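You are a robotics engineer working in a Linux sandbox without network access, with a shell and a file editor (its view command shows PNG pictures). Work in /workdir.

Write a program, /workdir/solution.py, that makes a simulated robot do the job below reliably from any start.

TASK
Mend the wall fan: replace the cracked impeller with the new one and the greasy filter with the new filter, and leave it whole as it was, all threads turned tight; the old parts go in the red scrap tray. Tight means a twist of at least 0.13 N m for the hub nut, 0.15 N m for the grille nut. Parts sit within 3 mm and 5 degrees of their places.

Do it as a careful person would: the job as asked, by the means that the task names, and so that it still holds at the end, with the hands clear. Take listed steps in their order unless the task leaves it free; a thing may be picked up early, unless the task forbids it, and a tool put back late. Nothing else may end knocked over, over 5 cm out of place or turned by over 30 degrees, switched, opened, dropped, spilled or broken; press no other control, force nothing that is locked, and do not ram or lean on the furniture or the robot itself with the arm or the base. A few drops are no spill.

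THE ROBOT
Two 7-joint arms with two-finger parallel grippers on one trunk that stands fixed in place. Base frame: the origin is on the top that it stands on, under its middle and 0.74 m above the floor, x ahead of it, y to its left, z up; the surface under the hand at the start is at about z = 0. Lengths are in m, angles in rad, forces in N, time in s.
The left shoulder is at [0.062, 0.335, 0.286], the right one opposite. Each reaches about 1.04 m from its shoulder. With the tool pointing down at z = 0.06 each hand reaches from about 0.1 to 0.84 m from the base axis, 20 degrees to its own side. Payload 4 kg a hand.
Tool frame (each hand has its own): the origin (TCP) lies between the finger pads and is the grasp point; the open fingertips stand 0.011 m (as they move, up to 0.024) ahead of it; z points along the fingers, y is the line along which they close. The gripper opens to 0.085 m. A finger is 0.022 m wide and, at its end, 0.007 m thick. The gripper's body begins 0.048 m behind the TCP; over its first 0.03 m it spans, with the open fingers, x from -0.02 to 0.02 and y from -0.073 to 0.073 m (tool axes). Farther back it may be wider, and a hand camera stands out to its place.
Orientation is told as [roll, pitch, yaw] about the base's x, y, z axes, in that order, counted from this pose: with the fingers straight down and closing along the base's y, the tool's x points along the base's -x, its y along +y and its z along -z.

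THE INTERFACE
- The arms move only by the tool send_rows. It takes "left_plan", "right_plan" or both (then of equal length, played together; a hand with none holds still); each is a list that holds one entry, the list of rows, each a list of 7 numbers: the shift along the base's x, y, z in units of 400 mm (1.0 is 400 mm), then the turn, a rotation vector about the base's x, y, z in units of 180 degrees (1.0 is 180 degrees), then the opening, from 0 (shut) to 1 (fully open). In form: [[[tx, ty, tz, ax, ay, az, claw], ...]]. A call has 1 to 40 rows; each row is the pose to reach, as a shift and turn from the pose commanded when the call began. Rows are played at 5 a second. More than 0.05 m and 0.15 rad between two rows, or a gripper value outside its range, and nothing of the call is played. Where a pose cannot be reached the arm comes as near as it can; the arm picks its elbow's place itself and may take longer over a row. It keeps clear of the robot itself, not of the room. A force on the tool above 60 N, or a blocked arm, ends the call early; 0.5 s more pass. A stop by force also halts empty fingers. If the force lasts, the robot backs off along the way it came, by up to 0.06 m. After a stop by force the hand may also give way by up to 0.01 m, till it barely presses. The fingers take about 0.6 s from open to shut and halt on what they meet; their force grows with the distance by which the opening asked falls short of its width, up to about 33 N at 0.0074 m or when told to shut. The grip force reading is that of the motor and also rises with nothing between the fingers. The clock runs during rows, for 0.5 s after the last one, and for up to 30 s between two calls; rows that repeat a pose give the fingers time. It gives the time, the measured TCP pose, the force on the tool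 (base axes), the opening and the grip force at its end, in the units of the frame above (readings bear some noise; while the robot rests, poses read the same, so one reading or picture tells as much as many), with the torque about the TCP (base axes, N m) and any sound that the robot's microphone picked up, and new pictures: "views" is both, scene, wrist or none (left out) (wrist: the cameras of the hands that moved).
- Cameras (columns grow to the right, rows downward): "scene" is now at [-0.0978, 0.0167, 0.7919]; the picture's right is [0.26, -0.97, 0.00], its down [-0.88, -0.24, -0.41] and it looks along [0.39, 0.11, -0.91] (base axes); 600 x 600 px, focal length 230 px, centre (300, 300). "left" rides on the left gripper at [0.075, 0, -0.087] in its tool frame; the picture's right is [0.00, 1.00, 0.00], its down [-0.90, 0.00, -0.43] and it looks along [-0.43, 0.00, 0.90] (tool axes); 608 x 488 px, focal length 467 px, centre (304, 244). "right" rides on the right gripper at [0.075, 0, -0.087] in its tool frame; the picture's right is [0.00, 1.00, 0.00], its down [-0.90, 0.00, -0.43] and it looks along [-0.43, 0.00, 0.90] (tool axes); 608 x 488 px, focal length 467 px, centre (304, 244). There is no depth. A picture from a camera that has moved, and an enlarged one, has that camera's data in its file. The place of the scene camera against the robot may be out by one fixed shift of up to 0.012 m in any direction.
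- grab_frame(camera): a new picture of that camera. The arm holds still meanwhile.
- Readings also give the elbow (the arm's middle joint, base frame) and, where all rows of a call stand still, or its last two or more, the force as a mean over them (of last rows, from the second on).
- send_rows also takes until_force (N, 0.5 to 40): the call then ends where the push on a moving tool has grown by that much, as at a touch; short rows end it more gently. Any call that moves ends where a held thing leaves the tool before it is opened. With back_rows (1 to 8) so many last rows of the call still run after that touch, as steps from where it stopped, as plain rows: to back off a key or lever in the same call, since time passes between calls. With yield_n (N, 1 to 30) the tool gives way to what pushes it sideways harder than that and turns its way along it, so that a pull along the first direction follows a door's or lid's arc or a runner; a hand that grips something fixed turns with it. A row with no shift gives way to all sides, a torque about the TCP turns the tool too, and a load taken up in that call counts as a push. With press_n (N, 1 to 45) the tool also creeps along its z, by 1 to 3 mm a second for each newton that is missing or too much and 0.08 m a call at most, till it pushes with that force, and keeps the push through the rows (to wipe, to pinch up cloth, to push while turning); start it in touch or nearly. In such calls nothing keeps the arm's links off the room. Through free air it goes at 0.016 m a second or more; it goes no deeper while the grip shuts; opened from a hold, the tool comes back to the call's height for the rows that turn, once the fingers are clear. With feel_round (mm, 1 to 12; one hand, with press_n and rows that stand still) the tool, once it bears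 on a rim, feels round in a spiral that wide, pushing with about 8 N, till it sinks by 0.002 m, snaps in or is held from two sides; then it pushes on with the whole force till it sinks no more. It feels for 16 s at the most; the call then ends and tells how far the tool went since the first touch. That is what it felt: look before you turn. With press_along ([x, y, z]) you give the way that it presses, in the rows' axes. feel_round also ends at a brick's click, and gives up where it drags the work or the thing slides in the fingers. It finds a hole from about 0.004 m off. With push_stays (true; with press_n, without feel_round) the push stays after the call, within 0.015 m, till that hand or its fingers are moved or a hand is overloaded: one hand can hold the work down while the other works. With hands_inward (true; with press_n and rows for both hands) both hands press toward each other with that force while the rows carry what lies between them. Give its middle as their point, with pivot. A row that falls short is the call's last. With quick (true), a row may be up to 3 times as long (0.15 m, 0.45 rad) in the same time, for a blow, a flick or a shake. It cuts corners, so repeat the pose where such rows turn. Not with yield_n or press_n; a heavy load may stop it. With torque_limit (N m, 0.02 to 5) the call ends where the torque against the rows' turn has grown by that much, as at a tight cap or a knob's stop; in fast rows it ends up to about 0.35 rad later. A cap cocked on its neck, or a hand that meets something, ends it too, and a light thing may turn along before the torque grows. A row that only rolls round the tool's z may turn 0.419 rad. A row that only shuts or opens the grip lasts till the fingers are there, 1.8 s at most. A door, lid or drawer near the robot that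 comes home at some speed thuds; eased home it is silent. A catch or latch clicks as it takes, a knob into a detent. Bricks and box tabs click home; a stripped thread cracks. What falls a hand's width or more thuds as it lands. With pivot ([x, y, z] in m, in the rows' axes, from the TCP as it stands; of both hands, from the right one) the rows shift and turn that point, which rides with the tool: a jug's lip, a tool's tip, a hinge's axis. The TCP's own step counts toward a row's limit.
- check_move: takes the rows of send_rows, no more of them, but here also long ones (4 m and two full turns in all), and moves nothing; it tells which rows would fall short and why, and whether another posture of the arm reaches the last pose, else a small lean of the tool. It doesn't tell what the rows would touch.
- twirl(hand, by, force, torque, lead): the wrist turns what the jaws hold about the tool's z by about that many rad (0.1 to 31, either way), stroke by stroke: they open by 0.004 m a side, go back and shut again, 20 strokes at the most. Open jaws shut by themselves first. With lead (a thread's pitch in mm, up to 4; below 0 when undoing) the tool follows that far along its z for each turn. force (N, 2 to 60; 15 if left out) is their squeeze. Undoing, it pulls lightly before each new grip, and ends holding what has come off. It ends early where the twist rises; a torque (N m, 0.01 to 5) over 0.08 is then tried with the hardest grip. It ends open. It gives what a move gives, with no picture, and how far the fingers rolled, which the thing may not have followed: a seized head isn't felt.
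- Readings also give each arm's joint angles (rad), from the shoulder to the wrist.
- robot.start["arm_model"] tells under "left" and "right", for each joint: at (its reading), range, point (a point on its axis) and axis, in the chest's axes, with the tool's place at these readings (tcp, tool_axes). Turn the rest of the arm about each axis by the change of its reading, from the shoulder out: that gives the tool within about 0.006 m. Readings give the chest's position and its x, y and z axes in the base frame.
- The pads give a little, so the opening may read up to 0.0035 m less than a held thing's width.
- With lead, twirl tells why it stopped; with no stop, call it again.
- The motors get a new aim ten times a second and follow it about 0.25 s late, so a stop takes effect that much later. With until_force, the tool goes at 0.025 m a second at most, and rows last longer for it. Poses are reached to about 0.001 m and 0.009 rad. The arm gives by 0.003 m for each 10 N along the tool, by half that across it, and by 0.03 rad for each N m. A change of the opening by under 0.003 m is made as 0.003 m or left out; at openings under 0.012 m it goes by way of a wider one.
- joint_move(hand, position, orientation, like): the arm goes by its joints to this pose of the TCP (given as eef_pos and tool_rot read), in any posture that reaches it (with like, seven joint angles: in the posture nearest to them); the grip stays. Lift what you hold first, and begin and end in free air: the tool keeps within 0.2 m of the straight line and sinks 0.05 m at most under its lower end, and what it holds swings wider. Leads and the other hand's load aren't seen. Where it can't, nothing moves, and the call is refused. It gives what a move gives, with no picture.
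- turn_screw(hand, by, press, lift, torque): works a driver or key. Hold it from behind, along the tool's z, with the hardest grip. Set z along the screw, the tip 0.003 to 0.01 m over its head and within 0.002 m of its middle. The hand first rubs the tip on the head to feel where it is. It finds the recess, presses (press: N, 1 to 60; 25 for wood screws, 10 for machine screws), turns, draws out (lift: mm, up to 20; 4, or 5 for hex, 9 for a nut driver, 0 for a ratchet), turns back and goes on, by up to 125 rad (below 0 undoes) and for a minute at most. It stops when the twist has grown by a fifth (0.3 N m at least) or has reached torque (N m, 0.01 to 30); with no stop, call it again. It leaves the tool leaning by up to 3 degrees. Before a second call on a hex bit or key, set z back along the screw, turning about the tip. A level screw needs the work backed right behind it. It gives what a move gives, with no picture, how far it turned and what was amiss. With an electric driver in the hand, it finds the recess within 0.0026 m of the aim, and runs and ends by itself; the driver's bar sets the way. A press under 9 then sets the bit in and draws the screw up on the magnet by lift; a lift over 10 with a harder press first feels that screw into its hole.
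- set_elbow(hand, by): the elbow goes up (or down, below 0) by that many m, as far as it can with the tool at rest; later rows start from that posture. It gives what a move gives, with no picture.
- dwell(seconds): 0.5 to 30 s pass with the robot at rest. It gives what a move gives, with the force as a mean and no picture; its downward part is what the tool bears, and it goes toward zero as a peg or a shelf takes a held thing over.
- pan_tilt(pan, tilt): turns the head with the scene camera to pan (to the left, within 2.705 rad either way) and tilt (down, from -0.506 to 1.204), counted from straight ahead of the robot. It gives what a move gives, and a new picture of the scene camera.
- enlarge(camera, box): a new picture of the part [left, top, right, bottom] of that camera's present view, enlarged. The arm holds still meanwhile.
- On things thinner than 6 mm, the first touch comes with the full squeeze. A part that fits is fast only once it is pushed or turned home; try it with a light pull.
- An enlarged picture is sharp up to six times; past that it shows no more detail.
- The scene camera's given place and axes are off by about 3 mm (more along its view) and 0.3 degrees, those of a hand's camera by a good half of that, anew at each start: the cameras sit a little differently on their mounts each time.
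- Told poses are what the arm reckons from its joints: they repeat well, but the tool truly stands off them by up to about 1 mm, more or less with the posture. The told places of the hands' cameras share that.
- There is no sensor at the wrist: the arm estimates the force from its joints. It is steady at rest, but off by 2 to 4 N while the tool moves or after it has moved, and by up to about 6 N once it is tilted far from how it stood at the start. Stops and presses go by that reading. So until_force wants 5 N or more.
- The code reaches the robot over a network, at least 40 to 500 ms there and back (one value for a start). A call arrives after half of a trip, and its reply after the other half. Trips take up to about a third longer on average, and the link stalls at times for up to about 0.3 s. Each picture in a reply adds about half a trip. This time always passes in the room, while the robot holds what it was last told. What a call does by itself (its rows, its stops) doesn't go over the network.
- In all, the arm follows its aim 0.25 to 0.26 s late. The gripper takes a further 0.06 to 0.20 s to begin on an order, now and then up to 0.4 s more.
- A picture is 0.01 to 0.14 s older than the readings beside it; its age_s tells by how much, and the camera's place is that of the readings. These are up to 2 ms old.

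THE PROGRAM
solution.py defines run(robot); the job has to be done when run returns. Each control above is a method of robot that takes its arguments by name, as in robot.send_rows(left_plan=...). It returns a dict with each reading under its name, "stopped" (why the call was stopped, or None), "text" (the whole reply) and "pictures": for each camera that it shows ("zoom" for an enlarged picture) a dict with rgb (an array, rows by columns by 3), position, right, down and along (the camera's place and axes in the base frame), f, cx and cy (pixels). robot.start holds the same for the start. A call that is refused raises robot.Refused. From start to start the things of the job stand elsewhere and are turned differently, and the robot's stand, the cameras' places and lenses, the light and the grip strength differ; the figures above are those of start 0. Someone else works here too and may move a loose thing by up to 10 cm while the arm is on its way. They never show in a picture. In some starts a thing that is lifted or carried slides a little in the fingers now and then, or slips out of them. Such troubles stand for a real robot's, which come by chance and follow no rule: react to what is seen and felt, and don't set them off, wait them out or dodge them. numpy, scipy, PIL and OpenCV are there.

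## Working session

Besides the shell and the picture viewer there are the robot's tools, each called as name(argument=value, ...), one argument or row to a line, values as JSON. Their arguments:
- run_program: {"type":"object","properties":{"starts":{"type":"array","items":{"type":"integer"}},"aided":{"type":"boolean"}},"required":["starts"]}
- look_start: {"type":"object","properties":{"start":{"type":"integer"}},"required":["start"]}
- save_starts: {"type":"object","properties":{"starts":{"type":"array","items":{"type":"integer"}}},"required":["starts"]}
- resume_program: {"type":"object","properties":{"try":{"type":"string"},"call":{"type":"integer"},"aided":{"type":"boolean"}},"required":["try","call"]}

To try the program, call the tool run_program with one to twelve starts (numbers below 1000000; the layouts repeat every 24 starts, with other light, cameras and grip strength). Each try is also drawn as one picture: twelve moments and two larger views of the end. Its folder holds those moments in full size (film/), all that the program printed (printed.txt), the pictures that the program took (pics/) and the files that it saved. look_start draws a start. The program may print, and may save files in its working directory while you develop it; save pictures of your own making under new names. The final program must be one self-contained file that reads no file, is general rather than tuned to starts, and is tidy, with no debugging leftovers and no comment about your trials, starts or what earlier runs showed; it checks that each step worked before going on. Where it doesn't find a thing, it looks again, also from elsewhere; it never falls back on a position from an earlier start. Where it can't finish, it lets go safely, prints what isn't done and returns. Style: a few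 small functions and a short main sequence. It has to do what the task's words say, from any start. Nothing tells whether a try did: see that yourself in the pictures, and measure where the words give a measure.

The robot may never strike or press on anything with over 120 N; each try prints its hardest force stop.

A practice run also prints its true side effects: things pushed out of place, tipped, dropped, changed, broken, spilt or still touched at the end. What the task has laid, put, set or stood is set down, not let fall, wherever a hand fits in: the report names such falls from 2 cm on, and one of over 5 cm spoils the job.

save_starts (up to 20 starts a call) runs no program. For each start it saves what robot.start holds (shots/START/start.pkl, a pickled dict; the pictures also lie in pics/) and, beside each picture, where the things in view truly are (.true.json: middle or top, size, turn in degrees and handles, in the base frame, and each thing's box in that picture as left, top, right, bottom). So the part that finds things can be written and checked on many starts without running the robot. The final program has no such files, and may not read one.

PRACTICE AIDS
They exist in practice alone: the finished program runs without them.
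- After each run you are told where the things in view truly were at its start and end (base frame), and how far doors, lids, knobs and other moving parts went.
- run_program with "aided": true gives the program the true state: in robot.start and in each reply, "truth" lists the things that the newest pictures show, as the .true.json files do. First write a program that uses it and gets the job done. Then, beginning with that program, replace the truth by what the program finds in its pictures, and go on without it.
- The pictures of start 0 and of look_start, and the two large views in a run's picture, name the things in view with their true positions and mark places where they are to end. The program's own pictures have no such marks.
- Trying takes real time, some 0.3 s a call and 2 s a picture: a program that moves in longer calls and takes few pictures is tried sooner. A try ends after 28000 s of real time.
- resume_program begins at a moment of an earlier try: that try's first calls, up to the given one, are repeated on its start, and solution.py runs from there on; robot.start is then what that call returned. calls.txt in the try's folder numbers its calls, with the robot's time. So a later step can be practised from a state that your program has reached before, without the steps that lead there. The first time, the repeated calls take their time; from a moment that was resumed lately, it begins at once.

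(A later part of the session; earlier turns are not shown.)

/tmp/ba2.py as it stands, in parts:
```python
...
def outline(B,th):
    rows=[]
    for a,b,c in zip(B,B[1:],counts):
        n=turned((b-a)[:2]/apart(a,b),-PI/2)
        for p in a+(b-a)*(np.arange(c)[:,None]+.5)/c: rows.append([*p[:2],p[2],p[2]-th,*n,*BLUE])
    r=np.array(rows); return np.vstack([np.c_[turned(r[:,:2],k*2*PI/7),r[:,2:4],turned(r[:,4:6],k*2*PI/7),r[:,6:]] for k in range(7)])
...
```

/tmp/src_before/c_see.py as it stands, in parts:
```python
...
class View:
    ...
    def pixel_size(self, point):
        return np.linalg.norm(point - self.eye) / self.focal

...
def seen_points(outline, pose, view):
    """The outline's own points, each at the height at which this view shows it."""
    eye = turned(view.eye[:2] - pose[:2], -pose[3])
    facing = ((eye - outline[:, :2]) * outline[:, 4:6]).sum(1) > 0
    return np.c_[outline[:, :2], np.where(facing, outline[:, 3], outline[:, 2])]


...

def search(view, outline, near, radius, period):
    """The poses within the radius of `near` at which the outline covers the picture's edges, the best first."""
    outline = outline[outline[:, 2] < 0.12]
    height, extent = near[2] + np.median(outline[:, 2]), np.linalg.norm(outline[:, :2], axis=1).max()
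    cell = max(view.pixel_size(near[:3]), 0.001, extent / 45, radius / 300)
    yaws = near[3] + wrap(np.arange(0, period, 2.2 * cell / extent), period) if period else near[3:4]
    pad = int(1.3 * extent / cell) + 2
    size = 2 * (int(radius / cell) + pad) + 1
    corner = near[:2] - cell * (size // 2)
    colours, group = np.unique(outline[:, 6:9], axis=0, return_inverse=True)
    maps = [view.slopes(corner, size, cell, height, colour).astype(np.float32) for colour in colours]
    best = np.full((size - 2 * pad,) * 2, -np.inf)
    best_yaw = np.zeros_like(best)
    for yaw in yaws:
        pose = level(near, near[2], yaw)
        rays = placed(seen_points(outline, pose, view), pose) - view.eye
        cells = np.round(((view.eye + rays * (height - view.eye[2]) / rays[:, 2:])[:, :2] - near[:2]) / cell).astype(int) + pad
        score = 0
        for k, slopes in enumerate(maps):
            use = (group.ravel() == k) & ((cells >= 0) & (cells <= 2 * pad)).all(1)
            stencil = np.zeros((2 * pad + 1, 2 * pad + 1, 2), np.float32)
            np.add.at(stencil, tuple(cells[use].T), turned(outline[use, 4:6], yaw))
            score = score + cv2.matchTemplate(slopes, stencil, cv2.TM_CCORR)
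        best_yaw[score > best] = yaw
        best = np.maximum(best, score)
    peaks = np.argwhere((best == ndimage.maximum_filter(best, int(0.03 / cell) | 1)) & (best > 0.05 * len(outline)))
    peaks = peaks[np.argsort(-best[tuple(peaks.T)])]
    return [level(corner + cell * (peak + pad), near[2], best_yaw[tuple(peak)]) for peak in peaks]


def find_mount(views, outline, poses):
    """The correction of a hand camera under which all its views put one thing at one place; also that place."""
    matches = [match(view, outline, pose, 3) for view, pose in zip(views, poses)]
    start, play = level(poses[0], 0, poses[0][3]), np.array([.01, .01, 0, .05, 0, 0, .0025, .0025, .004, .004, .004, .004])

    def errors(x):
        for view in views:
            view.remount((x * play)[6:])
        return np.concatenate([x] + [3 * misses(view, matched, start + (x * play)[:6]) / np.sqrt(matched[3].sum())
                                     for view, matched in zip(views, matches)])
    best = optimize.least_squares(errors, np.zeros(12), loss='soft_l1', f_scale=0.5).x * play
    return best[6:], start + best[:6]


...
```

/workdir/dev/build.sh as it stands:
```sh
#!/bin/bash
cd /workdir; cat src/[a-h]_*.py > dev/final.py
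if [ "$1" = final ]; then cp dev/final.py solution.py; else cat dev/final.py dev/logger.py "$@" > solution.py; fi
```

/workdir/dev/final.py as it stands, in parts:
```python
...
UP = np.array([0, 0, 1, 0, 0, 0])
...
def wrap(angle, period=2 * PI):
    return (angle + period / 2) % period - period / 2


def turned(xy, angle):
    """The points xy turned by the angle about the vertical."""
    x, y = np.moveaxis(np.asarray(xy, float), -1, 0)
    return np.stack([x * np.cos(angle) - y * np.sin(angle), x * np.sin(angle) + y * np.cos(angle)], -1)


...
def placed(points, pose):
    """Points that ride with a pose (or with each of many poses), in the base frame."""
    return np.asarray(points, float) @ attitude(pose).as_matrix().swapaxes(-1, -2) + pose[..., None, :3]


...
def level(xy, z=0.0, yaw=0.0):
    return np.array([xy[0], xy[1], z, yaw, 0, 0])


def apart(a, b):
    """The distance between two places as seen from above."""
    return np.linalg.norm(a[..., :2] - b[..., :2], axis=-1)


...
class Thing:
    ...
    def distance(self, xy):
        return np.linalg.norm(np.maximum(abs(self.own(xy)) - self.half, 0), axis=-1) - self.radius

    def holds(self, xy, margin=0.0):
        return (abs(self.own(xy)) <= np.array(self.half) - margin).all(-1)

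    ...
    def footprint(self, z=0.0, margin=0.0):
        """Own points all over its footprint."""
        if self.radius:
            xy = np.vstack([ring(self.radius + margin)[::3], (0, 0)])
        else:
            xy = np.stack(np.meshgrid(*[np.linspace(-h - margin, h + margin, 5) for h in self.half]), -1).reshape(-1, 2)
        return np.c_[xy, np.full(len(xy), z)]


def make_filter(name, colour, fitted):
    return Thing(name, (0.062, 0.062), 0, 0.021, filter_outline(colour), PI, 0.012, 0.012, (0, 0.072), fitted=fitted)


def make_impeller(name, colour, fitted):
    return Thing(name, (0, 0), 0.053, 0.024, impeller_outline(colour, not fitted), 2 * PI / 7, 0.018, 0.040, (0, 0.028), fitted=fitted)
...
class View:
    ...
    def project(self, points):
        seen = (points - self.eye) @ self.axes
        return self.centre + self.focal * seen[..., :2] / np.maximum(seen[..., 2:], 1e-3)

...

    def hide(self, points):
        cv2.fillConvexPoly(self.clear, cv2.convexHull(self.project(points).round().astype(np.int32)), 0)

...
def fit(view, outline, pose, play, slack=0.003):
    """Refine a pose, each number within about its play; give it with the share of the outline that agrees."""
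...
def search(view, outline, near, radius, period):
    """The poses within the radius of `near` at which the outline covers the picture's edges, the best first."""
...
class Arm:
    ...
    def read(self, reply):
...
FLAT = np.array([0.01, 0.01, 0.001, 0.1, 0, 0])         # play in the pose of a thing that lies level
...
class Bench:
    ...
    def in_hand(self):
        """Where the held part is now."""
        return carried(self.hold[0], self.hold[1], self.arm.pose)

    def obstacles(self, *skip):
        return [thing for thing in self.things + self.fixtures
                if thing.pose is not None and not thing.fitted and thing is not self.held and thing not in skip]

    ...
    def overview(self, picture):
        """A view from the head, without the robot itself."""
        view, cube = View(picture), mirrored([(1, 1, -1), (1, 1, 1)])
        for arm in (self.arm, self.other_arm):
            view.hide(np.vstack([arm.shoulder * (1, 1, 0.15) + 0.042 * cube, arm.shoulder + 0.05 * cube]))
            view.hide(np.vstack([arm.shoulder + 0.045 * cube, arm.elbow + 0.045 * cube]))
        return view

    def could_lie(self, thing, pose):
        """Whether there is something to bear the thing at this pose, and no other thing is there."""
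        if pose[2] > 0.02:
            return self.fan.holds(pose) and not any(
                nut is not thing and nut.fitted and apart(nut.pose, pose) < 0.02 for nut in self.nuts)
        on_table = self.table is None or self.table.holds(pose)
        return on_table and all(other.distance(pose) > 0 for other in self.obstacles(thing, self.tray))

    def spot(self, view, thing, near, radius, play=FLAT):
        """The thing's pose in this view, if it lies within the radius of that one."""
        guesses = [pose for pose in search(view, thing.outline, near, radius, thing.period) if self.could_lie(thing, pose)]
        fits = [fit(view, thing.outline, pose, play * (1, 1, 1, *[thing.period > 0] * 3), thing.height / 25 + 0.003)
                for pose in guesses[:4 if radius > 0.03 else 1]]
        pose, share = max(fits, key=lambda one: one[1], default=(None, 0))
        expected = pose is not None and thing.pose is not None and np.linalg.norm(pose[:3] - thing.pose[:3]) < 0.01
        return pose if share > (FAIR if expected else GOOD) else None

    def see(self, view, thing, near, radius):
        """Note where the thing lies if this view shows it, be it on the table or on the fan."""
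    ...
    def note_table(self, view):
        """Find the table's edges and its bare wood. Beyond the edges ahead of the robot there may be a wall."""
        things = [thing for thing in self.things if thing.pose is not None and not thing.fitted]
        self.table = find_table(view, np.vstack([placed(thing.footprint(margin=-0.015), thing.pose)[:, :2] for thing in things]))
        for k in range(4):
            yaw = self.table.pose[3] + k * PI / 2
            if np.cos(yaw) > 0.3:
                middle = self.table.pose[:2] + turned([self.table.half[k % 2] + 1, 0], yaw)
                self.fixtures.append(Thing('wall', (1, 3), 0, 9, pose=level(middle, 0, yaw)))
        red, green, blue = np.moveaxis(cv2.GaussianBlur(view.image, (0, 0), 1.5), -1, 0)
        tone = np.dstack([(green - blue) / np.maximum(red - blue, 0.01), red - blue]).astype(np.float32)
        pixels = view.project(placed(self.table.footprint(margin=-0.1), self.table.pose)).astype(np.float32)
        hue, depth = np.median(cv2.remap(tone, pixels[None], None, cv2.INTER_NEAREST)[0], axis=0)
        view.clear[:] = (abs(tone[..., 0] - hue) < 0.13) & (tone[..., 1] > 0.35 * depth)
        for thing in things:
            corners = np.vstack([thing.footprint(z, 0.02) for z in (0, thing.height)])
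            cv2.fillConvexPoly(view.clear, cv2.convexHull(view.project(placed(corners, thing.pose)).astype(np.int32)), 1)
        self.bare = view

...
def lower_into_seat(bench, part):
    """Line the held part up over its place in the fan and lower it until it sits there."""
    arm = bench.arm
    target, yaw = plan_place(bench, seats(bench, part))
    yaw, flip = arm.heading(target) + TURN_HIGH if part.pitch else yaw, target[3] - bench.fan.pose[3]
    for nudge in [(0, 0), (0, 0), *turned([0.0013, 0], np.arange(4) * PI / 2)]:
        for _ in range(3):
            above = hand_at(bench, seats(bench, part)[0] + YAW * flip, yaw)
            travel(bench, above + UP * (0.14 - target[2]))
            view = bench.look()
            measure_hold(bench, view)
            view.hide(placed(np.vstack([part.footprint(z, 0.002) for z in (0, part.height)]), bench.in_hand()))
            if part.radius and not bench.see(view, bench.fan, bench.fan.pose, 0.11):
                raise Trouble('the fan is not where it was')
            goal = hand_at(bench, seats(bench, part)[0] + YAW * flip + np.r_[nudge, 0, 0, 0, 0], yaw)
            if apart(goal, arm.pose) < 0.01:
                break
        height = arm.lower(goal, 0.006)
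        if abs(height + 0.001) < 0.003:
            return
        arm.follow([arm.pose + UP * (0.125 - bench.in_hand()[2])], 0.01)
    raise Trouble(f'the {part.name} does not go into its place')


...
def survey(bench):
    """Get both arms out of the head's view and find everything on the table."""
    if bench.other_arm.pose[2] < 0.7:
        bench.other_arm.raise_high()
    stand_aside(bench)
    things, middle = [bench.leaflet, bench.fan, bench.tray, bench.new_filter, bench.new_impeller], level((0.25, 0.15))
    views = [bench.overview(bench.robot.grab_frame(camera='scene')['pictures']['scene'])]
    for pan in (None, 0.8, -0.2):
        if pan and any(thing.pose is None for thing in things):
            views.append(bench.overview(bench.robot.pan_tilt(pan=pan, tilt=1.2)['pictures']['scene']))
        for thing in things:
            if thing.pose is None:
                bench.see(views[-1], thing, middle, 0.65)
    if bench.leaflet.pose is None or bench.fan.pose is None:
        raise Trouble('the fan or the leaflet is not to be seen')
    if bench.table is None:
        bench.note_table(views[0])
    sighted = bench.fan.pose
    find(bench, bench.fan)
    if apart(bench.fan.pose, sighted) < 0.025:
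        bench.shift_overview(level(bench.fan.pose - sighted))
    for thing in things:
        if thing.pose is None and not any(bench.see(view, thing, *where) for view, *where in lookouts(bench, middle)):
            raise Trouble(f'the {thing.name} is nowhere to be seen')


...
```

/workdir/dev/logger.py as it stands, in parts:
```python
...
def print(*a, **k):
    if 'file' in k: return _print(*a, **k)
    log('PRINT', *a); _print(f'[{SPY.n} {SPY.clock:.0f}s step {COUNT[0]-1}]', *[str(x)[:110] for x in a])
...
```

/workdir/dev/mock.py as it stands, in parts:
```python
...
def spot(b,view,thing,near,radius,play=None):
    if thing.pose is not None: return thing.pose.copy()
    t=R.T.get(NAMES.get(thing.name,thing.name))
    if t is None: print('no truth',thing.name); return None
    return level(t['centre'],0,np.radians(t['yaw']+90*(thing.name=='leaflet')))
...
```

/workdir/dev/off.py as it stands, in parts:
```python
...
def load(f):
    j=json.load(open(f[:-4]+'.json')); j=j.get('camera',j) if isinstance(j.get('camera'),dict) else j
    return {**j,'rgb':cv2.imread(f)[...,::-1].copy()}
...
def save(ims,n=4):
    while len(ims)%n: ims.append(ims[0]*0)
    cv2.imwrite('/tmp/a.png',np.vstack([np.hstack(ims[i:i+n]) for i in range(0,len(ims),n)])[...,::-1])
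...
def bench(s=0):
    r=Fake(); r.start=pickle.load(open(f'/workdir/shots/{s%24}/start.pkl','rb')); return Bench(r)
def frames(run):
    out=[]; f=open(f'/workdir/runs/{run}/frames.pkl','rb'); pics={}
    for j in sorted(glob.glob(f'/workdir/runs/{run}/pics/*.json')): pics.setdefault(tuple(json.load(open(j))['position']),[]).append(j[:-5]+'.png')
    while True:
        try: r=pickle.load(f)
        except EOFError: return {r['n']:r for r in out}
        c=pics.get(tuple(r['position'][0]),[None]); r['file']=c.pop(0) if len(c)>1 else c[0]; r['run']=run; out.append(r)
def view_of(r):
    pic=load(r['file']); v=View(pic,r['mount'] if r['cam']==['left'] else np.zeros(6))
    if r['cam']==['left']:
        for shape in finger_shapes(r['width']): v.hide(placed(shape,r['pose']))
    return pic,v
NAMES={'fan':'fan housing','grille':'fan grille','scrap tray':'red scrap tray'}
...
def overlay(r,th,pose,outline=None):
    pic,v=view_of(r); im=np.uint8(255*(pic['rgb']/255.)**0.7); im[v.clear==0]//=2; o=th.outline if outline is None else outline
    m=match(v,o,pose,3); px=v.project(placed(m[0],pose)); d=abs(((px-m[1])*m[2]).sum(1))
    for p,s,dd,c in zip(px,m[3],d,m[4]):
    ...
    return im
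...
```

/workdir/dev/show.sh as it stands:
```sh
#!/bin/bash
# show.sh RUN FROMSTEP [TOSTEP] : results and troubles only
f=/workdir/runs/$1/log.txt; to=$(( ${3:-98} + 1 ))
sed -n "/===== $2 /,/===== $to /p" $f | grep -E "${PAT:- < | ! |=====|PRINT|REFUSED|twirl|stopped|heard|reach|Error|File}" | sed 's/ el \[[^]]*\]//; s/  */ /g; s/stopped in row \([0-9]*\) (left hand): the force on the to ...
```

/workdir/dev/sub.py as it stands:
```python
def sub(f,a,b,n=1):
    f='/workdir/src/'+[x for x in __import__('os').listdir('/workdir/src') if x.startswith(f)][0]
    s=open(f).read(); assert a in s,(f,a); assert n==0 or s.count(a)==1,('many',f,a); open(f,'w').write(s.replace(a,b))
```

```bash
cd /workdir && grep -h "spot leaflet" runs/028_start{0,1,2,3,4,5,6,8,9,10,11,12}/log.txt | cut -c1-200; echo;  W=200 dev/show.sh 028_start9 0 1 | head -30; W=200 dev/show.sh 028_start8 0 1 | head -20
```

```text
[  10   20.1] < spot leaflet z0.000 r0.650 [1.0, 0.39, 0.43, 0.4] (539.9 182.3 -2.1 | 0.008 0.000 0.000) 1.2s
[   9   17.8] < spot leaflet z0.000 r0.650 [0.98, 0.39, 0.72, 0.72] (515.1 166.4 0.8 | -0.038 0.000 0.000) 1.1s
[   9   19.2] < spot leaflet z0.000 r0.650 [0.94, 0.39, 0.36, 0.35] (595.9 221.1 4.5 | -0.786 0.000 0.000) 1.1s
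[  10   19.2] < spot leaflet z0.000 r0.650 [0.99, 0.39, 0.4, 0.43] (552.2 162.8 -3.9 | 0.036 0.000 0.000) 1.1s
[   9   16.9] < spot leaflet z0.000 r0.650 [1.0, 0.42, 0.72, 0.71] (531.8 33.9 -2.8 | -0.074 0.000 0.000) 1.2s
[   7   12.3] < spot leaflet z0.000 r0.650 [0.98, 0.41, 0.38, 0.39] (534.4 87.3 2.8 | -0.769 0.000 0.000) 1.1s
[   9   17.5] < spot leaflet z0.000 r0.650 [0.97, 0.39, 0.41, 0.4] (470.5 15.6 -1.8 | -0.638 0.000 0.000) 1.1s
[   9   15.5] < spot leaflet z0.000 r0.650 [0.38, 0.88, 0.53, 0.53] (510.2 259.7 -2.1 | 0.053 0.000 0.000) 1.1s
[   7   13.0] < spot leaflet z0.000 r0.650 [0.53, 0.51, 0.4, 0.67] None 1.1s
[   8   19.6] < spot leaflet z0.000 r0.650 [0.48, 0.4, 0.44, 0.4] None 1.1s
[   9   22.7] < spot leaflet z0.000 r0.650 [0.4, 0.79, 0.82, 0.39] (43.1 491.7 0.0 | -0.004 0.000 0.000) 1.0s
[   7   12.4] < spot leaflet z0.000 r0.650 [0.93, 0.39, 0.34, 0.39] (560.7 191.1 3.2 | -0.798 0.000 0.000) 1.2s
[   8   18.1] < spot leaflet z0.000 r0.650 [0.98, 0.66, 0.39, 0.39] (518.0 72.0 0.1 | -0.964 0.000 0.000) 1.0s
[  11   22.8] < spot leaflet z0.000 r0.650 [0.98, 0.4, 0.46, 0.49] (598.7 127.5 4.4 | -0.794 0.000 0.000) 1.1s

[ 0 0.0] ===== 0 survey
[ 7 13.0] < spot leaflet z0.000 r0.650 [0.53, 0.51, 0.4, 0.67] None
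[ 7 13.0] < spot fan z0.000 r0.650 [0.95, 0.62, 0.54, 0.5] (264.5 255.1 -3.0 | -1.249) ERR (-3.5 -9.9 -3.0) yaw -0.6 tilt 0
[ 7 13.0] < spot scrap tray z0.000 r0.650 [0.47, 0.98, 0.38, 0.53] (253.7 527.1 0.1 | 1.565)
[ 7 13.0] < spot new filter z0.000 r0.650 [1.0, 0.59, 0.51, 0.38] (183.6 -152.0 1.9 | 0.615) ERR (-7.4 -9.0 1.4) yaw -0.8 tilt 0
[ 7 13.0] < spot new impeller z0.000 r0.650 [0.99, 0.26, 0.26, 0.18] (225.4 23.8 -3.0 | -0.264) ERR (-5.6 -10.2 -3.0) yaw 0.9 tilt 0
[ 8 19.6] < spot leaflet z0.000 r0.650 [0.48, 0.4, 0.44, 0.4] None
[ 9 22.7] < spot leaflet z0.000 r0.650 [0.4, 0.79, 0.82, 0.39] (43.1 491.7 0.0 | -0.004)
[ 10 22.7] < spot fan z0.000 r0.120 [0.07, 0.14] None
[ 17 38.6] < spot fan z0.000 r0.250 [0.97, 0.53, 0.48, 0.33] (268.5 267.3 0.4 | -1.246) ERR (0.5 2.3 0.4) yaw -0.4 tilt 0
[ 17 38.6] ===== 1 make_room
[ 19 43.0] < spot fan z0.000 r0.120 [0.95, 0.53, 0.56, 0.21] (268.4 266.2 0.4 | -1.247) ERR (0.4 1.2 0.4) yaw -0.4 tilt 0
[ 22 50.6] < lower goal (268.4 266.2 105.4 | -1.247) height 0.3
[ 23 50.6] < spot fan z0.000 r0.005 [0.79] (268.6 266.0 0.5 | -1.247) ERR (0.6 1.0 0.5) yaw -0.4 tilt 0
[ 25 53.0] < measure_hold fan [0.81, 0.81] (268.6 266.3 0.5 | -1.247 0.002 0.002) ERR (-0.4 1.1 0.5) yaw -0.4 tilt 0 off (0.0 0.6 -105.4)
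[ 28 56.3] < measure_hold fan [0.79, 0.59] (312.5 273.9 14.2 | -1.507 -0.002 0.006) ERR (0.2 1.0 0.2) yaw -0.4 tilt 0 off (0.4 0.4 -105.2)
[ 30 60.1] . send_ left_=10 until=7 (312.1 275.8 126.3 | -1.505 0.000 -0.005) f [-0.1, 0.4, -11.6] tz 0.1 w 0.0181 touch 8
[ 30 60.1] < lower goal (312.2 275.2 105.2 | -1.506 -0.001 -0.004) height 1.1
[ 33 63.0] < spot fan z0.000 r0.120 [0.94, 0.47, 0.51, 0.44] (311.7 275.2 0.4 | -1.505) ERR (-0.3 1.2 0.4) yaw -0.3 tilt 0
[ 33 63.0] ===== 2 calibrate
[ 0 0.0] ===== 0 survey
[ 9 15.5] < spot leaflet z0.000 r0.650 [0.38, 0.88, 0.53, 0.53] (510.2 259.7 -2.1 | 0.053)
[ 9 15.5] < spot fan z0.000 r0.650 [0.95, 0.55, 0.49, 0.52] (268.8 282.1 -4.1 | -1.126) ERR (-3.2 7.1 -4.1) yaw 0.5 tilt 0
[ 9 15.5] < spot scrap tray z0.000 r0.650 [0.51, 0.63, 0.6, 0.49] None
[ 9 15.5] < spot new filter z0.000 r0.650 [1.0, 0.53, 0.55, 0.49] (110.9 -85.0 0.6 | -0.031) ERR (-3.1 8.0 0.1) yaw 0.3 tilt 0
[ 9 15.5] < spot new impeller z0.000 r0.650 [0.99, 0.29, 0.25, 0.2] (126.7 76.7 -3.1 | 0.079) ERR (-2.3 8.7 -3.1) yaw 0.7 tilt 0
[ 10 21.7] < spot scrap tray z0.000 r0.650 [0.59, 0.45, 0.57, 0.42] None
[ 11 24.3] < spot scrap tray z0.000 r0.650 [0.46, 0.68, 0.84, 0.33] (254.7 551.1 0.2 | -1.569)
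[ 12 24.3] < spot fan z0.000 r0.120 [0.05] None
[ 19 38.1] < spot fan z0.000 r0.250 [0.96, 0.57, 0.51, 0.48] (273.0 274.0 3.3 | -1.128) ERR (1.0 -1.0 3.3) yaw 0.3 tilt 0
[ 19 38.1] ===== 1 make_room
[ 21 43.5] < spot fan z0.000 r0.120 [0.96, 0.36, 0.34, 0.39] (271.1 273.4 3.5 | -1.128) ERR (-0.9 -1.6 3.5) yaw 0.4 tilt 0
[ 24 50.3] < lower goal (271.1 273.4 108.5 | -4.270) height 0.4
[ 25 50.3] < spot fan z0.003 r0.005 [0.86] (271.1 273.5 3.7 | -1.128) ERR (-0.9 -1.5 3.7) yaw 0.4 tilt 0
[ 27 51.8] < measure_hold fan [0.88, 0.66] (271.0 273.2 3.8 | -1.127 -0.001 -0.002) ERR (-0.9 -1.8 3.8) yaw 0.4 tilt 0 off (-0.2 1.8 -105.4)
[ 31 55.9] < measure_hold fan [0.8, 0.6] (299.6 230.0 25.6 | -1.642 -0.001 -0.003) ERR (-1.2 -0.9 3.6) yaw -0.1 tilt 0 off (-0.2 1.3 -105.0)
[ 33 59.1] . send_ left_=12 until=7 (301.4 230.4 129.4 | 1.489 0.002 0.000) f [2.3, -0.9, -11.3] tz 0.11 w 0.0181 touch 9
[ 33 59.1] < lower goal (300.5 230.6 105.0 | -4.797 0.001 -0.005) height 4.4
[ 36 61.7] < spot fan z0.000 r0.120 [0.94, 0.69, 0.49, 0.51] (300.7 230.2 3.5 | -1.651) ERR (-1.3 -0.8 3.5) yaw 0.4 tilt 0
[ 36 61.7] ===== 2 calibrate
```

```bash
cd /workdir && cat dev/off.py; cat dev/t_survey.py; ls runs/028_start9/pics | head -5
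```

```text
import sys,pickle,json,time,glob,os
exec(open('/workdir/dev/final.py').read())
np.set_printoptions(precision=4,suppress=True,linewidth=200)
def load(f):
    j=json.load(open(f[:-4]+'.json')); j=j.get('camera',j) if isinstance(j.get('camera'),dict) else j
    return {**j,'rgb':cv2.imread(f)[...,::-1].copy()}
def draw(im,view,outline,pose,k=1,col=(0,255,0),off=(0,0)):
    for p in view.project(placed(seen_points(outline,pose,view),pose)): cv2.circle(im,tuple(np.round(((p+0.5-off)*k-0.5)*16).astype(int)),16,col,-1,cv2.LINE_AA,4)
def crop(view,pic,c,half,k):
    x,y=np.round(view.project(np.array(c))).astype(int); im=cv2.copyMakeBorder(pic['rgb'],600,600,600,600,0)[y+600-half:y+600+half,x+600-half:x+600+half]
    return cv2.resize(np.uint8(255*(im/255.)**0.6),None,fx=k,fy=k,interpolation=cv2.INTER_CUBIC),np.array([x-half,y-half])
def save(ims,n=4):
    while len(ims)%n: ims.append(ims[0]*0)
    cv2.imwrite('/tmp/a.png',np.vstack([np.hstack(ims[i:i+n]) for i in range(0,len(ims),n)])[...,::-1])
class Fake: pass
def bench(s=0):
    r=Fake(); r.start=pickle.load(open(f'/workdir/shots/{s%24}/start.pkl','rb')); return Bench(r)
def frames(run):
    out=[]; f=open(f'/workdir/runs/{run}/frames.pkl','rb'); pics={}
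    for j in sorted(glob.glob(f'/workdir/runs/{run}/pics/*.json')): pics.setdefault(tuple(json.load(open(j))['position']),[]).append(j[:-5]+'.png')
    while True:
        try: r=pickle.load(f)
        except EOFError: return {r['n']:r for r in out}
        c=pics.get(tuple(r['position'][0]),[None]); r['file']=c.pop(0) if len(c)>1 else c[0]; r['run']=run; out.append(r)
def view_of(r):
    pic=load(r['file']); v=View(pic,r['mount'] if r['cam']==['left'] else np.zeros(6))
    if r['cam']==['left']:
        for shape in finger_shapes(r['width']): v.hide(placed(shape,r['pose']))
    return pic,v
NAMES={'fan':'fan housing','grille':'fan grille','scrap tray':'red scrap tray'}
def true_poses(r,th):
    half={'fan':0.055,'grille':0.018,'scrap tray':0.0125,'leaflet':0.1325}.get(th.name,th.height/2)
    return [level(t['centre'],t['centre'][2]-half,np.radians(t['yaw']+90*(th.name=='leaflet'))) for t in r['truth'] or [] if t['name']==NAMES.get(th.name,th.name) and 'centre' in t]
def overlay(r,th,pose,outline=None):
    pic,v=view_of(r); im=np.uint8(255*(pic['rgb']/255.)**0.7); im[v.clear==0]//=2; o=th.outline if outline is None else outline
    m=match(v,o,pose,3); px=v.project(placed(m[0],pose)); d=abs(((px-m[1])*m[2]).sum(1))
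    for p,s,dd,c in zip(px,m[3],d,m[4]):
        cv2.circle(im,tuple(np.round(p*16).astype(int)),24,(90,90,255) if not c else (255,0,0) if s==0 else (255,0,255) if dd>max(1.2,0.0006/v.pixel_size(pose[:3])) else (0,255,0) if s>0.7 else (255,255,0),-1,cv2.LINE_AA,4)
    return im
def thawed(run,k):
    src=open('/workdir/dev/logger.py').read(); exec(src[src.index('def thaw'):src.index('_print = print')],globals())
    b=bench(int(run.split('start')[1])); thaw(b,pickle.load(open(f'/workdir/runs/{run}/state{k}.pkl','rb'))[1]); return b
import sys,pickle,json,time
exec(open('/workdir/dev/final.py').read())
class Fake: pass
ims=[]
for s in map(int,sys.argv[1:]):
    L=pickle.load(open(f'runs/017_start{s}/log.pkl','rb'))
    tr={t['name']:t for t in json.load(open(f'shots/{s}/pics/000_scene.true.json'))['things'] if 'centre' in t}
    r=Fake(); r.start=pickle.load(open(f'shots/{s}/start.pkl','rb')); b=Bench(r)
    b.arm.elbow=np.array([0.0,0.46,0.68]); pic=L[0]['pics']['scene']; v=b.overview(pic); im=pic['rgb'].copy(); im[v.clear==0]//=2
    out=[]; t0=time.time()
    for th,n in ((b.leaflet,'leaflet'),(b.fan,'fan housing'),(b.tray,'red scrap tray'),(b.new_filter,'new filter'),(b.new_impeller,'new impeller')):
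        if b.see(v,th,level((0.25,0.15)),0.65): out.append(f"{n[-6:]} {np.round((th.pose[:2]-tr[n]['centre'][:2])*1000).astype(int)} q{fit(v,th.outline,th.pose,FLAT)[1]:.2f}")
        else: out.append(n+' MISSING')
    b.note_table(v); print(s,' | '.join(out),'table',np.round(b.table.pose[[0,1,3]],2),np.round(b.table.half,3),round(time.time()-t0,1))
    cv2.polylines(im,[v.project(placed(np.c_[box(*b.table.half),np.zeros(5)],b.table.pose)).astype('i4')],True,(0,255,0),1)
    im[(v.clear>0),2]=255; ims.append(im)
while len(ims)%3: ims.append(ims[0]*0)
cv2.imwrite('/tmp/a.png',np.vstack([np.hstack(ims[i:i+3]) for i in range(0,min(len(ims),6),3)])[...,::-1])
000_left.json
000_left.png
000_right.json
000_right.png
000_scene.json
```

```bash
cd /workdir && cat > /tmp/t.py <<'EOF'
exec(open('/workdir/dev/off.py').read())
ims=[]
for run,xy,yaw in (('028_start9',(0.525,0.209),-81),('028_start8',(0.512,0.252),-87)):
    F=frames(run); b=bench(int(run.split('start')[1]))
    for n,r in F.items():
        if r['cam']==['scene']:
            pose=level(xy,0,np.radians(yaw+90)); pic,v=view_of(r)
            p,sh=fit(v,b.leaflet.outline,pose,FLAT+UP*0.002,0.0136); print(run,n,r['pose'],p,sh)
            ims.append(overlay(r,b.leaflet,p))
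save(ims,3)
EOF
python3 /tmp/t.py
```

```text
028_start9 7 [-0.1085  0.6198  0.3304 -1.044   0.      0.002 ] [ 0.5218  0.1977 -0.0007  0.1467  0.      0.    ] 0.7619529595271859
028_start9 8 [-0.1085  0.6198  0.3304 -1.044   0.      0.002 ] [ 0.5236  0.1965 -0.0011  0.1481  0.      0.    ] 0.7882102212199062
028_start9 9 [-0.1085  0.6198  0.3304 -1.044   0.      0.002 ] [ 0.5221  0.2002 -0.0011  0.1457  0.      0.    ] 0.7927702370940353
028_start8 9 [-0.1084  0.62    0.3301 -1.04    0.      0.007 ] [ 0.5102  0.2597 -0.0019  0.0545  0.      0.    ] 0.7575578404387584
028_start8 10 [-0.1084  0.62    0.3301 -1.04    0.      0.007 ] [ 0.5093  0.2605 -0.0032  0.0537  0.      0.    ] 0.867386820522197
028_start8 11 [-0.1084  0.62    0.3301 -1.04    0.      0.007 ] [ 0.5119  0.2577 -0.0024  0.0532  0.      0.    ] 0.8722865128323924
```

View /tmp/a.png

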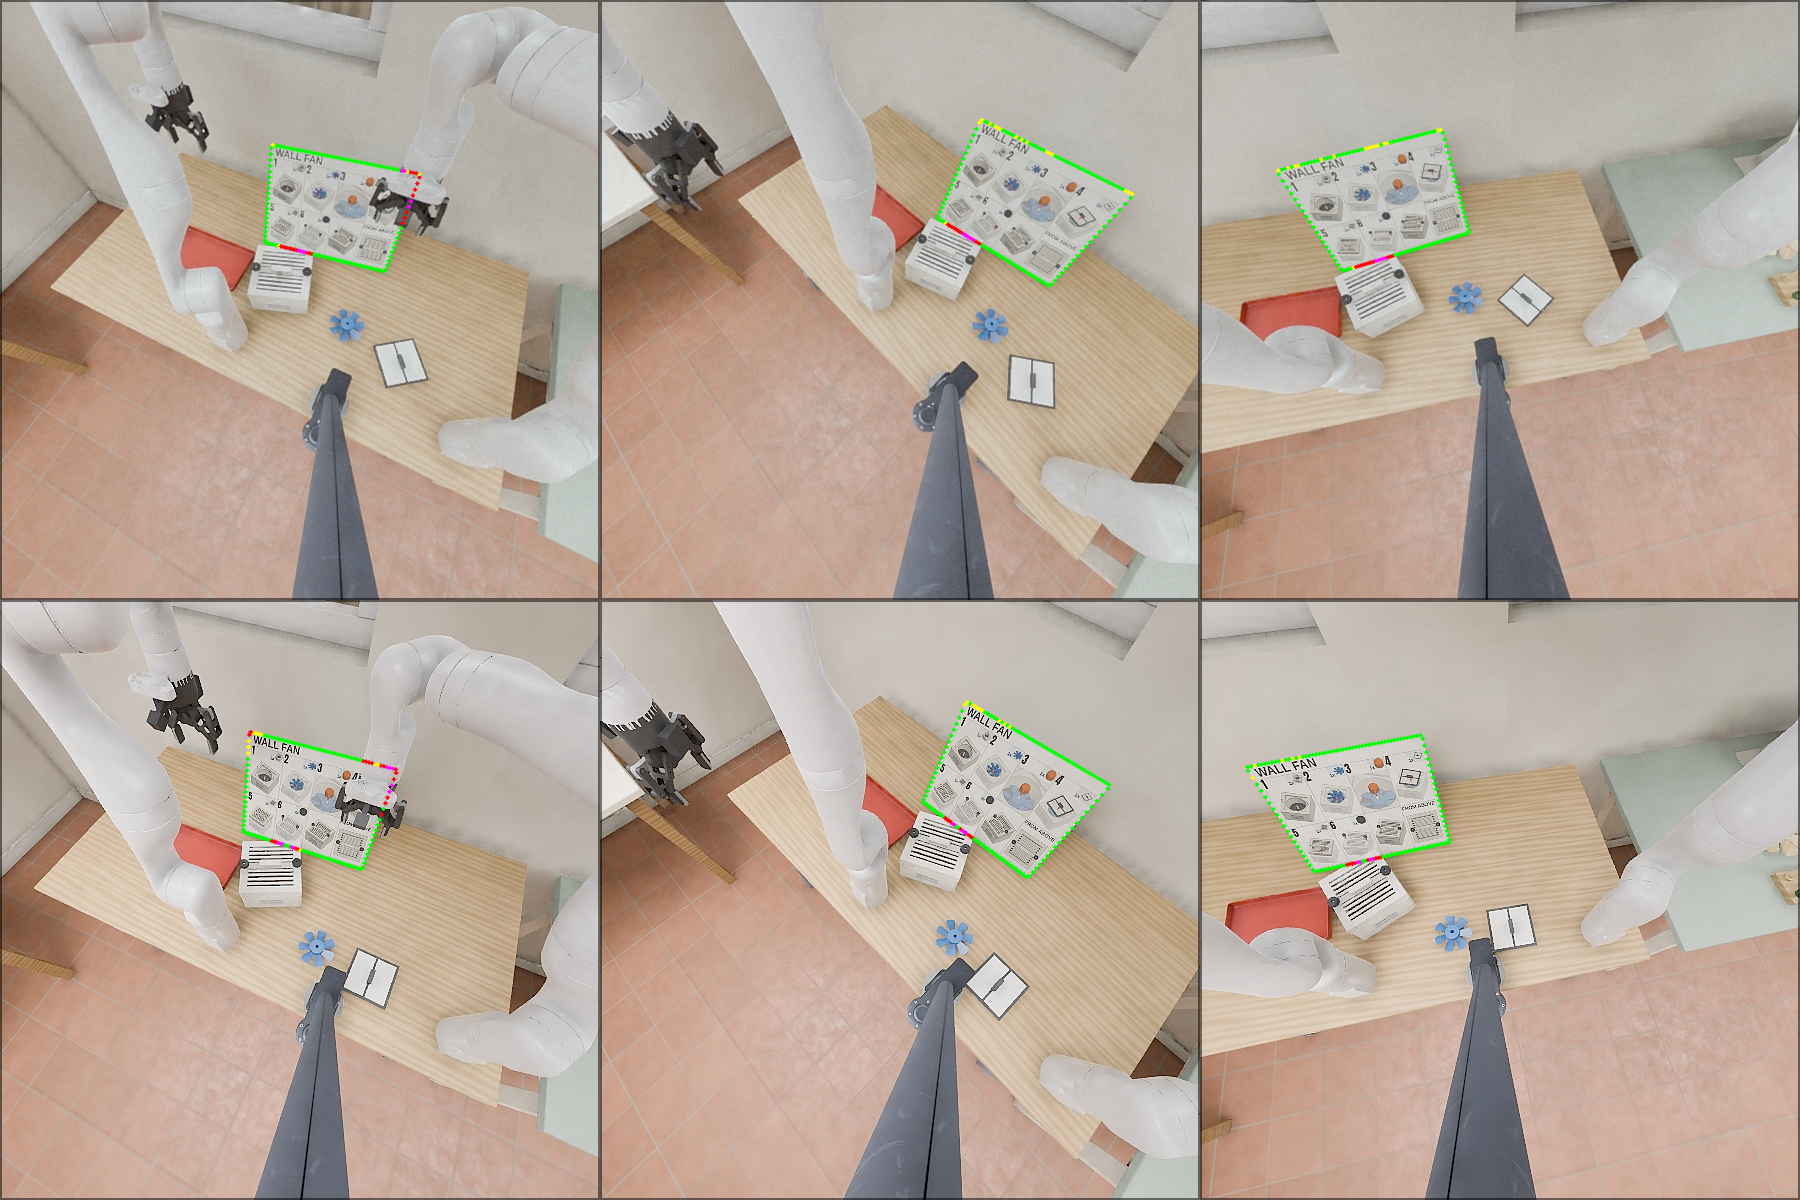

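```bash
cd /workdir && python3 - <<'EOF'
s=open('dev/off.py').read()
s=s.replace("for j in sorted(glob.glob(f'/workdir/runs/{run}/pics/*.json')): pics","for j in sorted(glob.glob(f'/workdir/runs/{run}/pics/*.json')):\n        if not os.path.basename(j).startswith('000'): pics")
open('dev/off.py','w').write(s)
EOF
cat > dev/t_rank.py <<'EOF'
exec(open('/workdir/dev/off.py').read())
def truth0(s):
    T={}
    for f in ('scene','left','right'):
        for t in json.load(open(f'/workdir/shots/{s%24}/pics/000_{f}.true.json'))['things']:
            if 'centre' in t: T[t['name']]=t
    return T
for run in sys.argv[1:]:
    s=int(run.split('start')[1]); T=truth0(s)
    for n,r in frames(run).items():
        if r['cam']==['scene']:
            b=bench(s); b.arm.elbow=np.array([0,0.46,0.68]); b.other_arm.elbow=np.array([0.05,-0.33,0.7]); v=b.overview(load(r['file'])); out=[]
            for th in (b.leaflet,b.fan,b.tray,b.new_filter,b.new_impeller):
                t=T.get(NAMES.get(th.name,th.name))
                if t is None: out.append('no truth'); continue
                g=[p for p in search(v,th.outline,level((0.25,0.15)),0.65,th.period) if b.could_lie(th,p)][:12]
                fs=[fit(v,th.outline,p,(FLAT+UP*0.002),th.height/25+0.003) for p in g]
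                ok=[apart(p,np.array(t['centre']))<0.03 for p,_ in fs]
                k=ok.index(True) if any(ok) else -1
                out.append(f"{th.name[-6:]} #{k} {max([f[1] for f,o in zip(fs,ok) if o],default=0):.2f}/{max([f[1] for f,o in zip(fs,ok) if not o],default=0):.2f}")
            print(run[4:],n,' | '.join(out),flush=True)
EOF
dev/build.sh final; python3 dev/t_rank.py $(cd runs; ls -d 028* 026_start15 026_start20 026_start22 026_start7)
```

```text
start15 9 eaflet #0 0.95/0.83 | fan #0 0.98/0.60 | p tray #0 0.98/0.52 | filter #0 1.00/0.58 | peller #0 0.98/0.27
start20 9 eaflet #0 0.99/0.76 | fan #0 1.00/0.58 | p tray #0 0.99/0.72 | filter #0 1.00/0.59 | peller #0 0.99/0.34
start22 11 eaflet #0 0.94/0.76 | fan #0 0.97/0.63 | p tray #0 1.00/0.58 | filter #0 1.00/0.61 | peller #0 0.99/0.29
start7 9 eaflet #0 0.97/0.81 | fan #0 0.98/0.58 | p tray #0 0.67/0.57 | filter #0 1.00/0.64 | peller #0 1.00/0.27
start7 10 eaflet #0 0.97/0.63 | fan #0 0.99/0.58 | p tray #0 0.82/0.57 | filter #0 1.00/0.65 | peller #0 1.00/0.28
start0 10 eaflet #0 1.00/0.70 | fan #0 0.91/0.59 | p tray #0 0.91/0.60 | filter #0 1.00/0.59 | peller #0 0.99/0.33
start1 9 eaflet #0 0.98/0.79 | fan #0 0.94/0.60 | p tray #0 1.00/0.60 | filter #0 1.00/0.59 | peller #0 0.99/0.25
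start10 7 eaflet #0 0.93/0.63 | fan #0 0.94/0.71 | p tray #0 0.96/0.47 | filter #0 1.00/0.59 | peller #0 1.00/0.25
start11 8 eaflet #0 0.98/0.66 | fan #0 0.98/0.56 | p tray #0 0.93/0.65 | filter #0 1.00/0.62 | peller #0 1.00/0.25
start12 11 eaflet #0 0.98/0.67 | fan #0 0.96/0.84 | p tray #0 0.93/0.72 | filter #0 0.97/0.69 | peller #0 1.00/0.21
start2 9 eaflet #0 0.94/0.57 | fan #0 0.94/0.62 | p tray #0 1.00/0.50 | filter #0 1.00/0.59 | peller #0 0.98/0.25
start3 10 eaflet #0 0.99/0.76 | fan #0 0.93/0.60 | p tray #0 0.99/0.66 | filter #0 1.00/0.59 | peller #0 1.00/0.31
start4 9 eaflet #0 1.00/0.75 | fan #0 0.97/0.54 | p tray #0 0.99/0.62 | filter #0 1.00/0.78 | peller #0 1.00/0.27
start5 7 eaflet #0 0.98/0.65 | fan #0 0.96/0.57 | p tray #0 0.92/0.51 | filter #0 1.00/0.59 | peller #0 1.00/0.26
start6 9 eaflet #0 0.97/0.83 | fan #0 0.99/0.60 | p tray #0 0.93/0.42 | filter #0 1.00/0.63 | peller #0 1.00/0.24
start8 9 eaflet #1 0.88/0.74 | fan #0 0.95/0.55 | p tray #0 0.82/0.63 | filter #0 1.00/0.57 | peller #0 0.99/0.27
start8 10 eaflet #2 0.87/0.68 | fan #0 0.97/0.66 | p tray #-1 0.00/0.59 | filter #0 1.00/0.55 | peller #0 0.98/0.27
start8 11 eaflet #1 0.87/0.43 | fan #0 0.97/0.56 | p tray #0 0.79/0.71 | filter #0 1.00/0.57 | peller #0 0.98/0.24
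start9 7 eaflet #8 0.81/0.75 | fan #0 0.95/0.54 | p tray #0 0.95/0.83 | filter #0 1.00/0.59 | peller #0 0.99/0.26
start9 8 eaflet #6 0.79/0.67 | fan #0 0.96/0.55 | p tray #2 0.97/0.55 | filter #0 1.00/0.59 | peller #0 0.99/0.27
start9 9 eaflet #1 0.79/0.83 | fan #0 0.96/0.53 | p tray #0 0.84/0.73 | filter #0 1.00/0.59 | peller #0 0.99/0.26
```

```bash
cd /workdir && python3 - <<'EOF'
import sys; sys.path.insert(0,'dev')
from sub import sub
sub('b',"""        return np.c_[xy, np.full(len(xy), z)]
""","""        return np.c_[xy, np.full(len(xy), z)]

    def hull(self, pose, margin):
        \"\"\"Points that enclose it when it is at this pose.\"\"\"
        front = self.footprint(0, margin)
        back = front[front[:, 0] + self.half[0] + self.radius + 2 * margin > self.ramp] + (0, 0, self.height)
        return placed(np.vstack([front, back]), pose)
""")
sub('e',"""        on_table = self.table is None or self.table.holds(pose)
        return on_table and all(other.distance(pose) > 0 for other in self.obstacles(thing, self.tray))""",
"""        core, on_table = placed(0.75 * thing.footprint(), pose), self.table is None or self.table.holds(pose)
        return on_table and all(other.distance(core).min() > 0 for other in self.obstacles(thing, self.tray))""")
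sub('e',"for pose in guesses[:4 if radius > 0.03 else 1]]","for pose in guesses[:12 if radius > 0.3 else 4 if radius > 0.03 else 1]]")
sub('e',"""            corners = np.vstack([thing.footprint(z, 0.02) for z in (0, thing.height)])
            cv2.fillConvexPoly(view.clear, cv2.convexHull(view.project(placed(corners, thing.pose)).astype(np.int32)), 1)
""","""            view.hide(thing.hull(thing.pose, 0.02), False)
""")
sub('c',"""    def hide(self, points):
        cv2.fillConvexPoly(self.clear, cv2.convexHull(self.project(points).round().astype(np.int32)), 0)""",
"""    def hide(self, points, hidden=True):
        cv2.fillConvexPoly(self.clear, cv2.convexHull(self.project(points).round().astype(np.int32)), int(not hidden))""")
sub('h',"view.hide(placed(np.vstack([part.footprint(z, 0.002) for z in (0, part.height)]), bench.in_hand()))","view.hide(part.hull(bench.in_hand(), 0.002))")
sub('h',"[bench.leaflet, bench.fan, bench.tray,","[bench.fan, bench.leaflet, bench.tray,")
sub('h',"""            if thing.pose is None:
                bench.see(views[-1], thing, middle, 0.65)
""","""            if thing.pose is not None or bench.see(views[-1], thing, middle, 0.65):
                views[-1].hide(thing.hull(thing.pose, 0.002))
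""")
s=open('dev/t_rank.py').read()
s=s.replace("(b.leaflet,b.fan,","(b.fan,b.leaflet,").replace("""            print(run[4:]""","""                if any(ok): th.pose=max([f for f,o in zip(fs,ok) if o],key=lambda f:f[1])[0]; v.hide(th.hull(th.pose,0.002))
            print(run[4:]""")
open('dev/t_rank.py','w').write(s)
EOF
dev/build.sh final; python3 dev/t_rank.py $(cd runs; ls -d 028* 026_start15 026_start20 026_start22 026_start7)
```

```text
start15 9 fan #0 0.98/0.60 | eaflet #0 0.95/0.83 | p tray #0 1.00/0.47 | filter #0 1.00/0.58 | peller #0 0.98/0.26
start20 9 fan #0 1.00/0.58 | eaflet #0 0.99/0.76 | p tray #0 0.99/0.54 | filter #0 1.00/0.59 | peller #0 0.99/0.26
start22 11 fan #0 0.97/0.63 | eaflet #0 0.94/0.56 | p tray #0 1.00/0.58 | filter #0 1.00/0.61 | peller #0 0.99/0.29
start7 9 fan #0 0.98/0.58 | eaflet #0 0.97/0.81 | p tray #0 1.00/0.70 | filter #0 1.00/0.64 | peller #0 1.00/0.29
start7 10 fan #0 0.99/0.58 | eaflet #-1 0.00/0.55 | p tray #0 1.00/0.50 | filter #0 1.00/0.65 | peller #0 1.00/0.28
start0 10 fan #0 0.91/0.59 | eaflet #0 1.00/0.70 | p tray #0 0.99/0.60 | filter #0 1.00/0.59 | peller #0 0.99/0.28
start1 9 fan #0 0.94/0.60 | eaflet #0 0.98/0.79 | p tray #0 1.00/0.62 | filter #0 1.00/0.59 | peller #0 0.99/0.28
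start10 7 fan #0 0.94/0.71 | eaflet #0 0.93/0.63 | p tray #0 1.00/0.64 | filter #0 1.00/0.59 | peller #0 1.00/0.25
start11 8 fan #0 0.98/0.56 | eaflet #0 0.98/0.66 | p tray #0 0.99/0.65 | filter #0 1.00/0.62 | peller #0 1.00/0.25
start12 11 fan #0 0.96/0.84 | eaflet #0 0.98/0.67 | p tray #0 1.00/0.72 | filter #0 0.97/0.69 | peller #0 1.00/0.33
start2 9 fan #0 0.94/0.62 | eaflet #0 0.94/0.57 | p tray #0 1.00/0.58 | filter #0 1.00/0.59 | peller #0 0.98/0.26
start3 10 fan #0 0.93/0.60 | eaflet #0 0.99/0.76 | p tray #0 0.99/0.65 | filter #0 1.00/0.59 | peller #0 1.00/0.33
start4 9 fan #0 0.97/0.54 | eaflet #0 1.00/0.75 | p tray #0 0.99/0.59 | filter #0 1.00/0.78 | peller #0 1.00/0.28
start5 7 fan #0 0.96/0.57 | eaflet #0 0.98/0.65 | p tray #0 0.99/0.47 | filter #0 1.00/0.59 | peller #0 1.00/0.26
start6 9 fan #0 0.99/0.60 | eaflet #0 0.97/0.83 | p tray #0 0.99/0.43 | filter #0 1.00/0.63 | peller #0 1.00/0.24
start8 9 fan #0 0.95/0.55 | eaflet #-1 0.00/0.74 | p tray #11 0.91/0.63 | filter #0 1.00/0.55 | peller #0 0.99/0.30
start8 10 fan #0 0.97/0.66 | eaflet #-1 0.00/0.68 | p tray #-1 0.00/0.59 | filter #0 1.00/0.55 | peller #0 0.98/0.27
start8 11 fan #0 0.97/0.56 | eaflet #-1 0.00/0.41 | p tray #5 0.98/0.71 | filter #0 1.00/0.57 | peller #0 0.98/0.30
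start9 7 fan #0 0.95/0.54 | eaflet #-1 0.00/0.75 | p tray #1 0.96/0.60 | filter #0 1.00/0.59 | peller #0 0.99/0.26
start9 8 fan #0 0.96/0.55 | eaflet #-1 0.00/0.69 | p tray #-1 0.00/0.55 | filter #0 1.00/0.59 | peller #0 0.99/0.27
start9 9 fan #0 0.96/0.53 | eaflet #9 0.89/0.41 | p tray #0 0.97/0.65 | filter #0 1.00/0.59 | peller #0 0.99/0.25
```

```bash
cd /workdir && python3 - <<'EOF'
s=open('src/c_see.py').read()
a=s.index("def search("); b=s.index("def find_mount(")
s=s[:a]+'''def search(view, outline, near, radius, period):
    """The poses within the radius of `near` at which the outline covers the picture's edges, the best first."""
    extent = np.linalg.norm(outline[:, :2], axis=1).max()
    cell = max(view.pixel_size(near[:3]), 0.001, extent / 45, radius / 300)
    yaws = near[3] + wrap(np.arange(0, period, 2.2 * cell / extent), period) if period else near[3:4]
    pad = int(1.3 * extent / cell) + 2
    size = 2 * (int(radius / cell) + pad) + 1
    corner = near[:2] - cell * (size // 2)
    kinds, layers = np.c_[outline[:, 6:9], np.round(outline[:, 2] / 0.06)], []
    for kind in np.unique(kinds, axis=0):
        layer = outline[(kinds == kind).all(1)]
        height = near[2] + np.median(layer[:, 2])
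        layers.append((layer, height, view.slopes(corner, size, cell, height, kind[:3]).astype(np.float32)))
    best = np.full((size - 2 * pad,) * 2, -np.inf)
    best_yaw = np.zeros_like(best)
    for yaw in yaws:
        pose, score = level(near, near[2], yaw), 0
        for layer, height, slopes in layers:
            rays = placed(seen_points(layer, pose, view), pose) - view.eye
            cells = np.round(((view.eye + rays * (height - view.eye[2]) / rays[:, 2:])[:, :2] - near[:2]) / cell).astype(int) + pad
            use = ((cells >= 0) & (cells <= 2 * pad)).all(1)
            stencil = np.zeros((2 * pad + 1, 2 * pad + 1, 2), np.float32)
            np.add.at(stencil, tuple(cells[use].T), turned(layer[use, 4:6], yaw))
            score = score + cv2.matchTemplate(slopes, stencil, cv2.TM_CCORR)
        best_yaw[score > best] = yaw
        best = np.maximum(best, score)
    peaks = np.argwhere((best == ndimage.maximum_filter(best, int(0.03 / cell) | 1)) & (best > 0.05 * len(outline)))
    peaks = peaks[np.argsort(-best[tuple(peaks.T)])]
    return [level(corner + cell * (peak + pad), near[2], best_yaw[tuple(peak)]) for peak in peaks]


'''+s[b:]
open('src/c_see.py','w').write(s)
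EOF
dev/build.sh final; time python3 dev/t_rank.py $(cd runs; ls -d 028* 026_start15 026_start20 026_start22 026_start7) | cut -d'|' -f1-3
```

```text
start15 9 fan #0 0.98/0.60 | eaflet #0 0.95/0.65 | p tray #0 1.00/0.47 
start20 9 fan #0 1.00/0.58 | eaflet #0 0.99/0.76 | p tray #0 0.99/0.54 
start22 11 fan #0 0.97/0.63 | eaflet #0 0.94/0.63 | p tray #0 1.00/0.58 
start7 9 fan #0 0.98/0.58 | eaflet #0 0.97/0.69 | p tray #0 1.00/0.70 
start7 10 fan #0 0.99/0.58 | eaflet #0 0.97/0.59 | p tray #0 1.00/0.50 
start0 10 fan #0 0.91/0.59 | eaflet #0 1.00/0.65 | p tray #0 0.99/0.60 
start1 9 fan #0 0.94/0.60 | eaflet #0 0.98/0.79 | p tray #0 1.00/0.62 
start10 7 fan #0 0.94/0.71 | eaflet #0 0.92/0.64 | p tray #0 1.00/0.64 
start11 8 fan #0 0.98/0.56 | eaflet #0 0.98/0.66 | p tray #0 0.99/0.65 
start12 11 fan #0 0.96/0.84 | eaflet #0 0.98/0.66 | p tray #0 1.00/0.72 
start2 9 fan #0 0.94/0.62 | eaflet #0 0.94/0.63 | p tray #0 1.00/0.58 
start3 10 fan #0 0.93/0.60 | eaflet #0 0.99/0.69 | p tray #0 0.99/0.65 
start4 9 fan #0 0.97/0.54 | eaflet #0 1.00/0.77 | p tray #0 0.99/0.59 
start5 7 fan #0 0.96/0.57 | eaflet #0 0.98/0.62 | p tray #0 0.99/0.47 
start6 9 fan #0 0.99/0.60 | eaflet #0 0.97/0.64 | p tray #0 0.99/0.43 
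start8 9 fan #0 0.95/0.55 | eaflet #0 0.95/0.74 | p tray #8 0.91/0.63 
start8 10 fan #0 0.97/0.66 | eaflet #0 0.95/0.70 | p tray #-1 0.00/0.59 
start8 11 fan #0 0.97/0.56 | eaflet #0 0.95/0.57 | p tray #2 0.98/0.71 
start9 7 fan #0 0.95/0.54 | eaflet #0 0.90/0.74 | p tray #0 0.96/0.60 
start9 8 fan #0 0.96/0.55 | eaflet #0 0.89/0.68 | p tray #-1 0.00/0.55 
start9 9 fan #0 0.96/0.53 | eaflet #0 0.89/0.53 | p tray #0 0.97/0.65 
real	3m14.764s
user	3m9.923s
sys	0m0.811s
```

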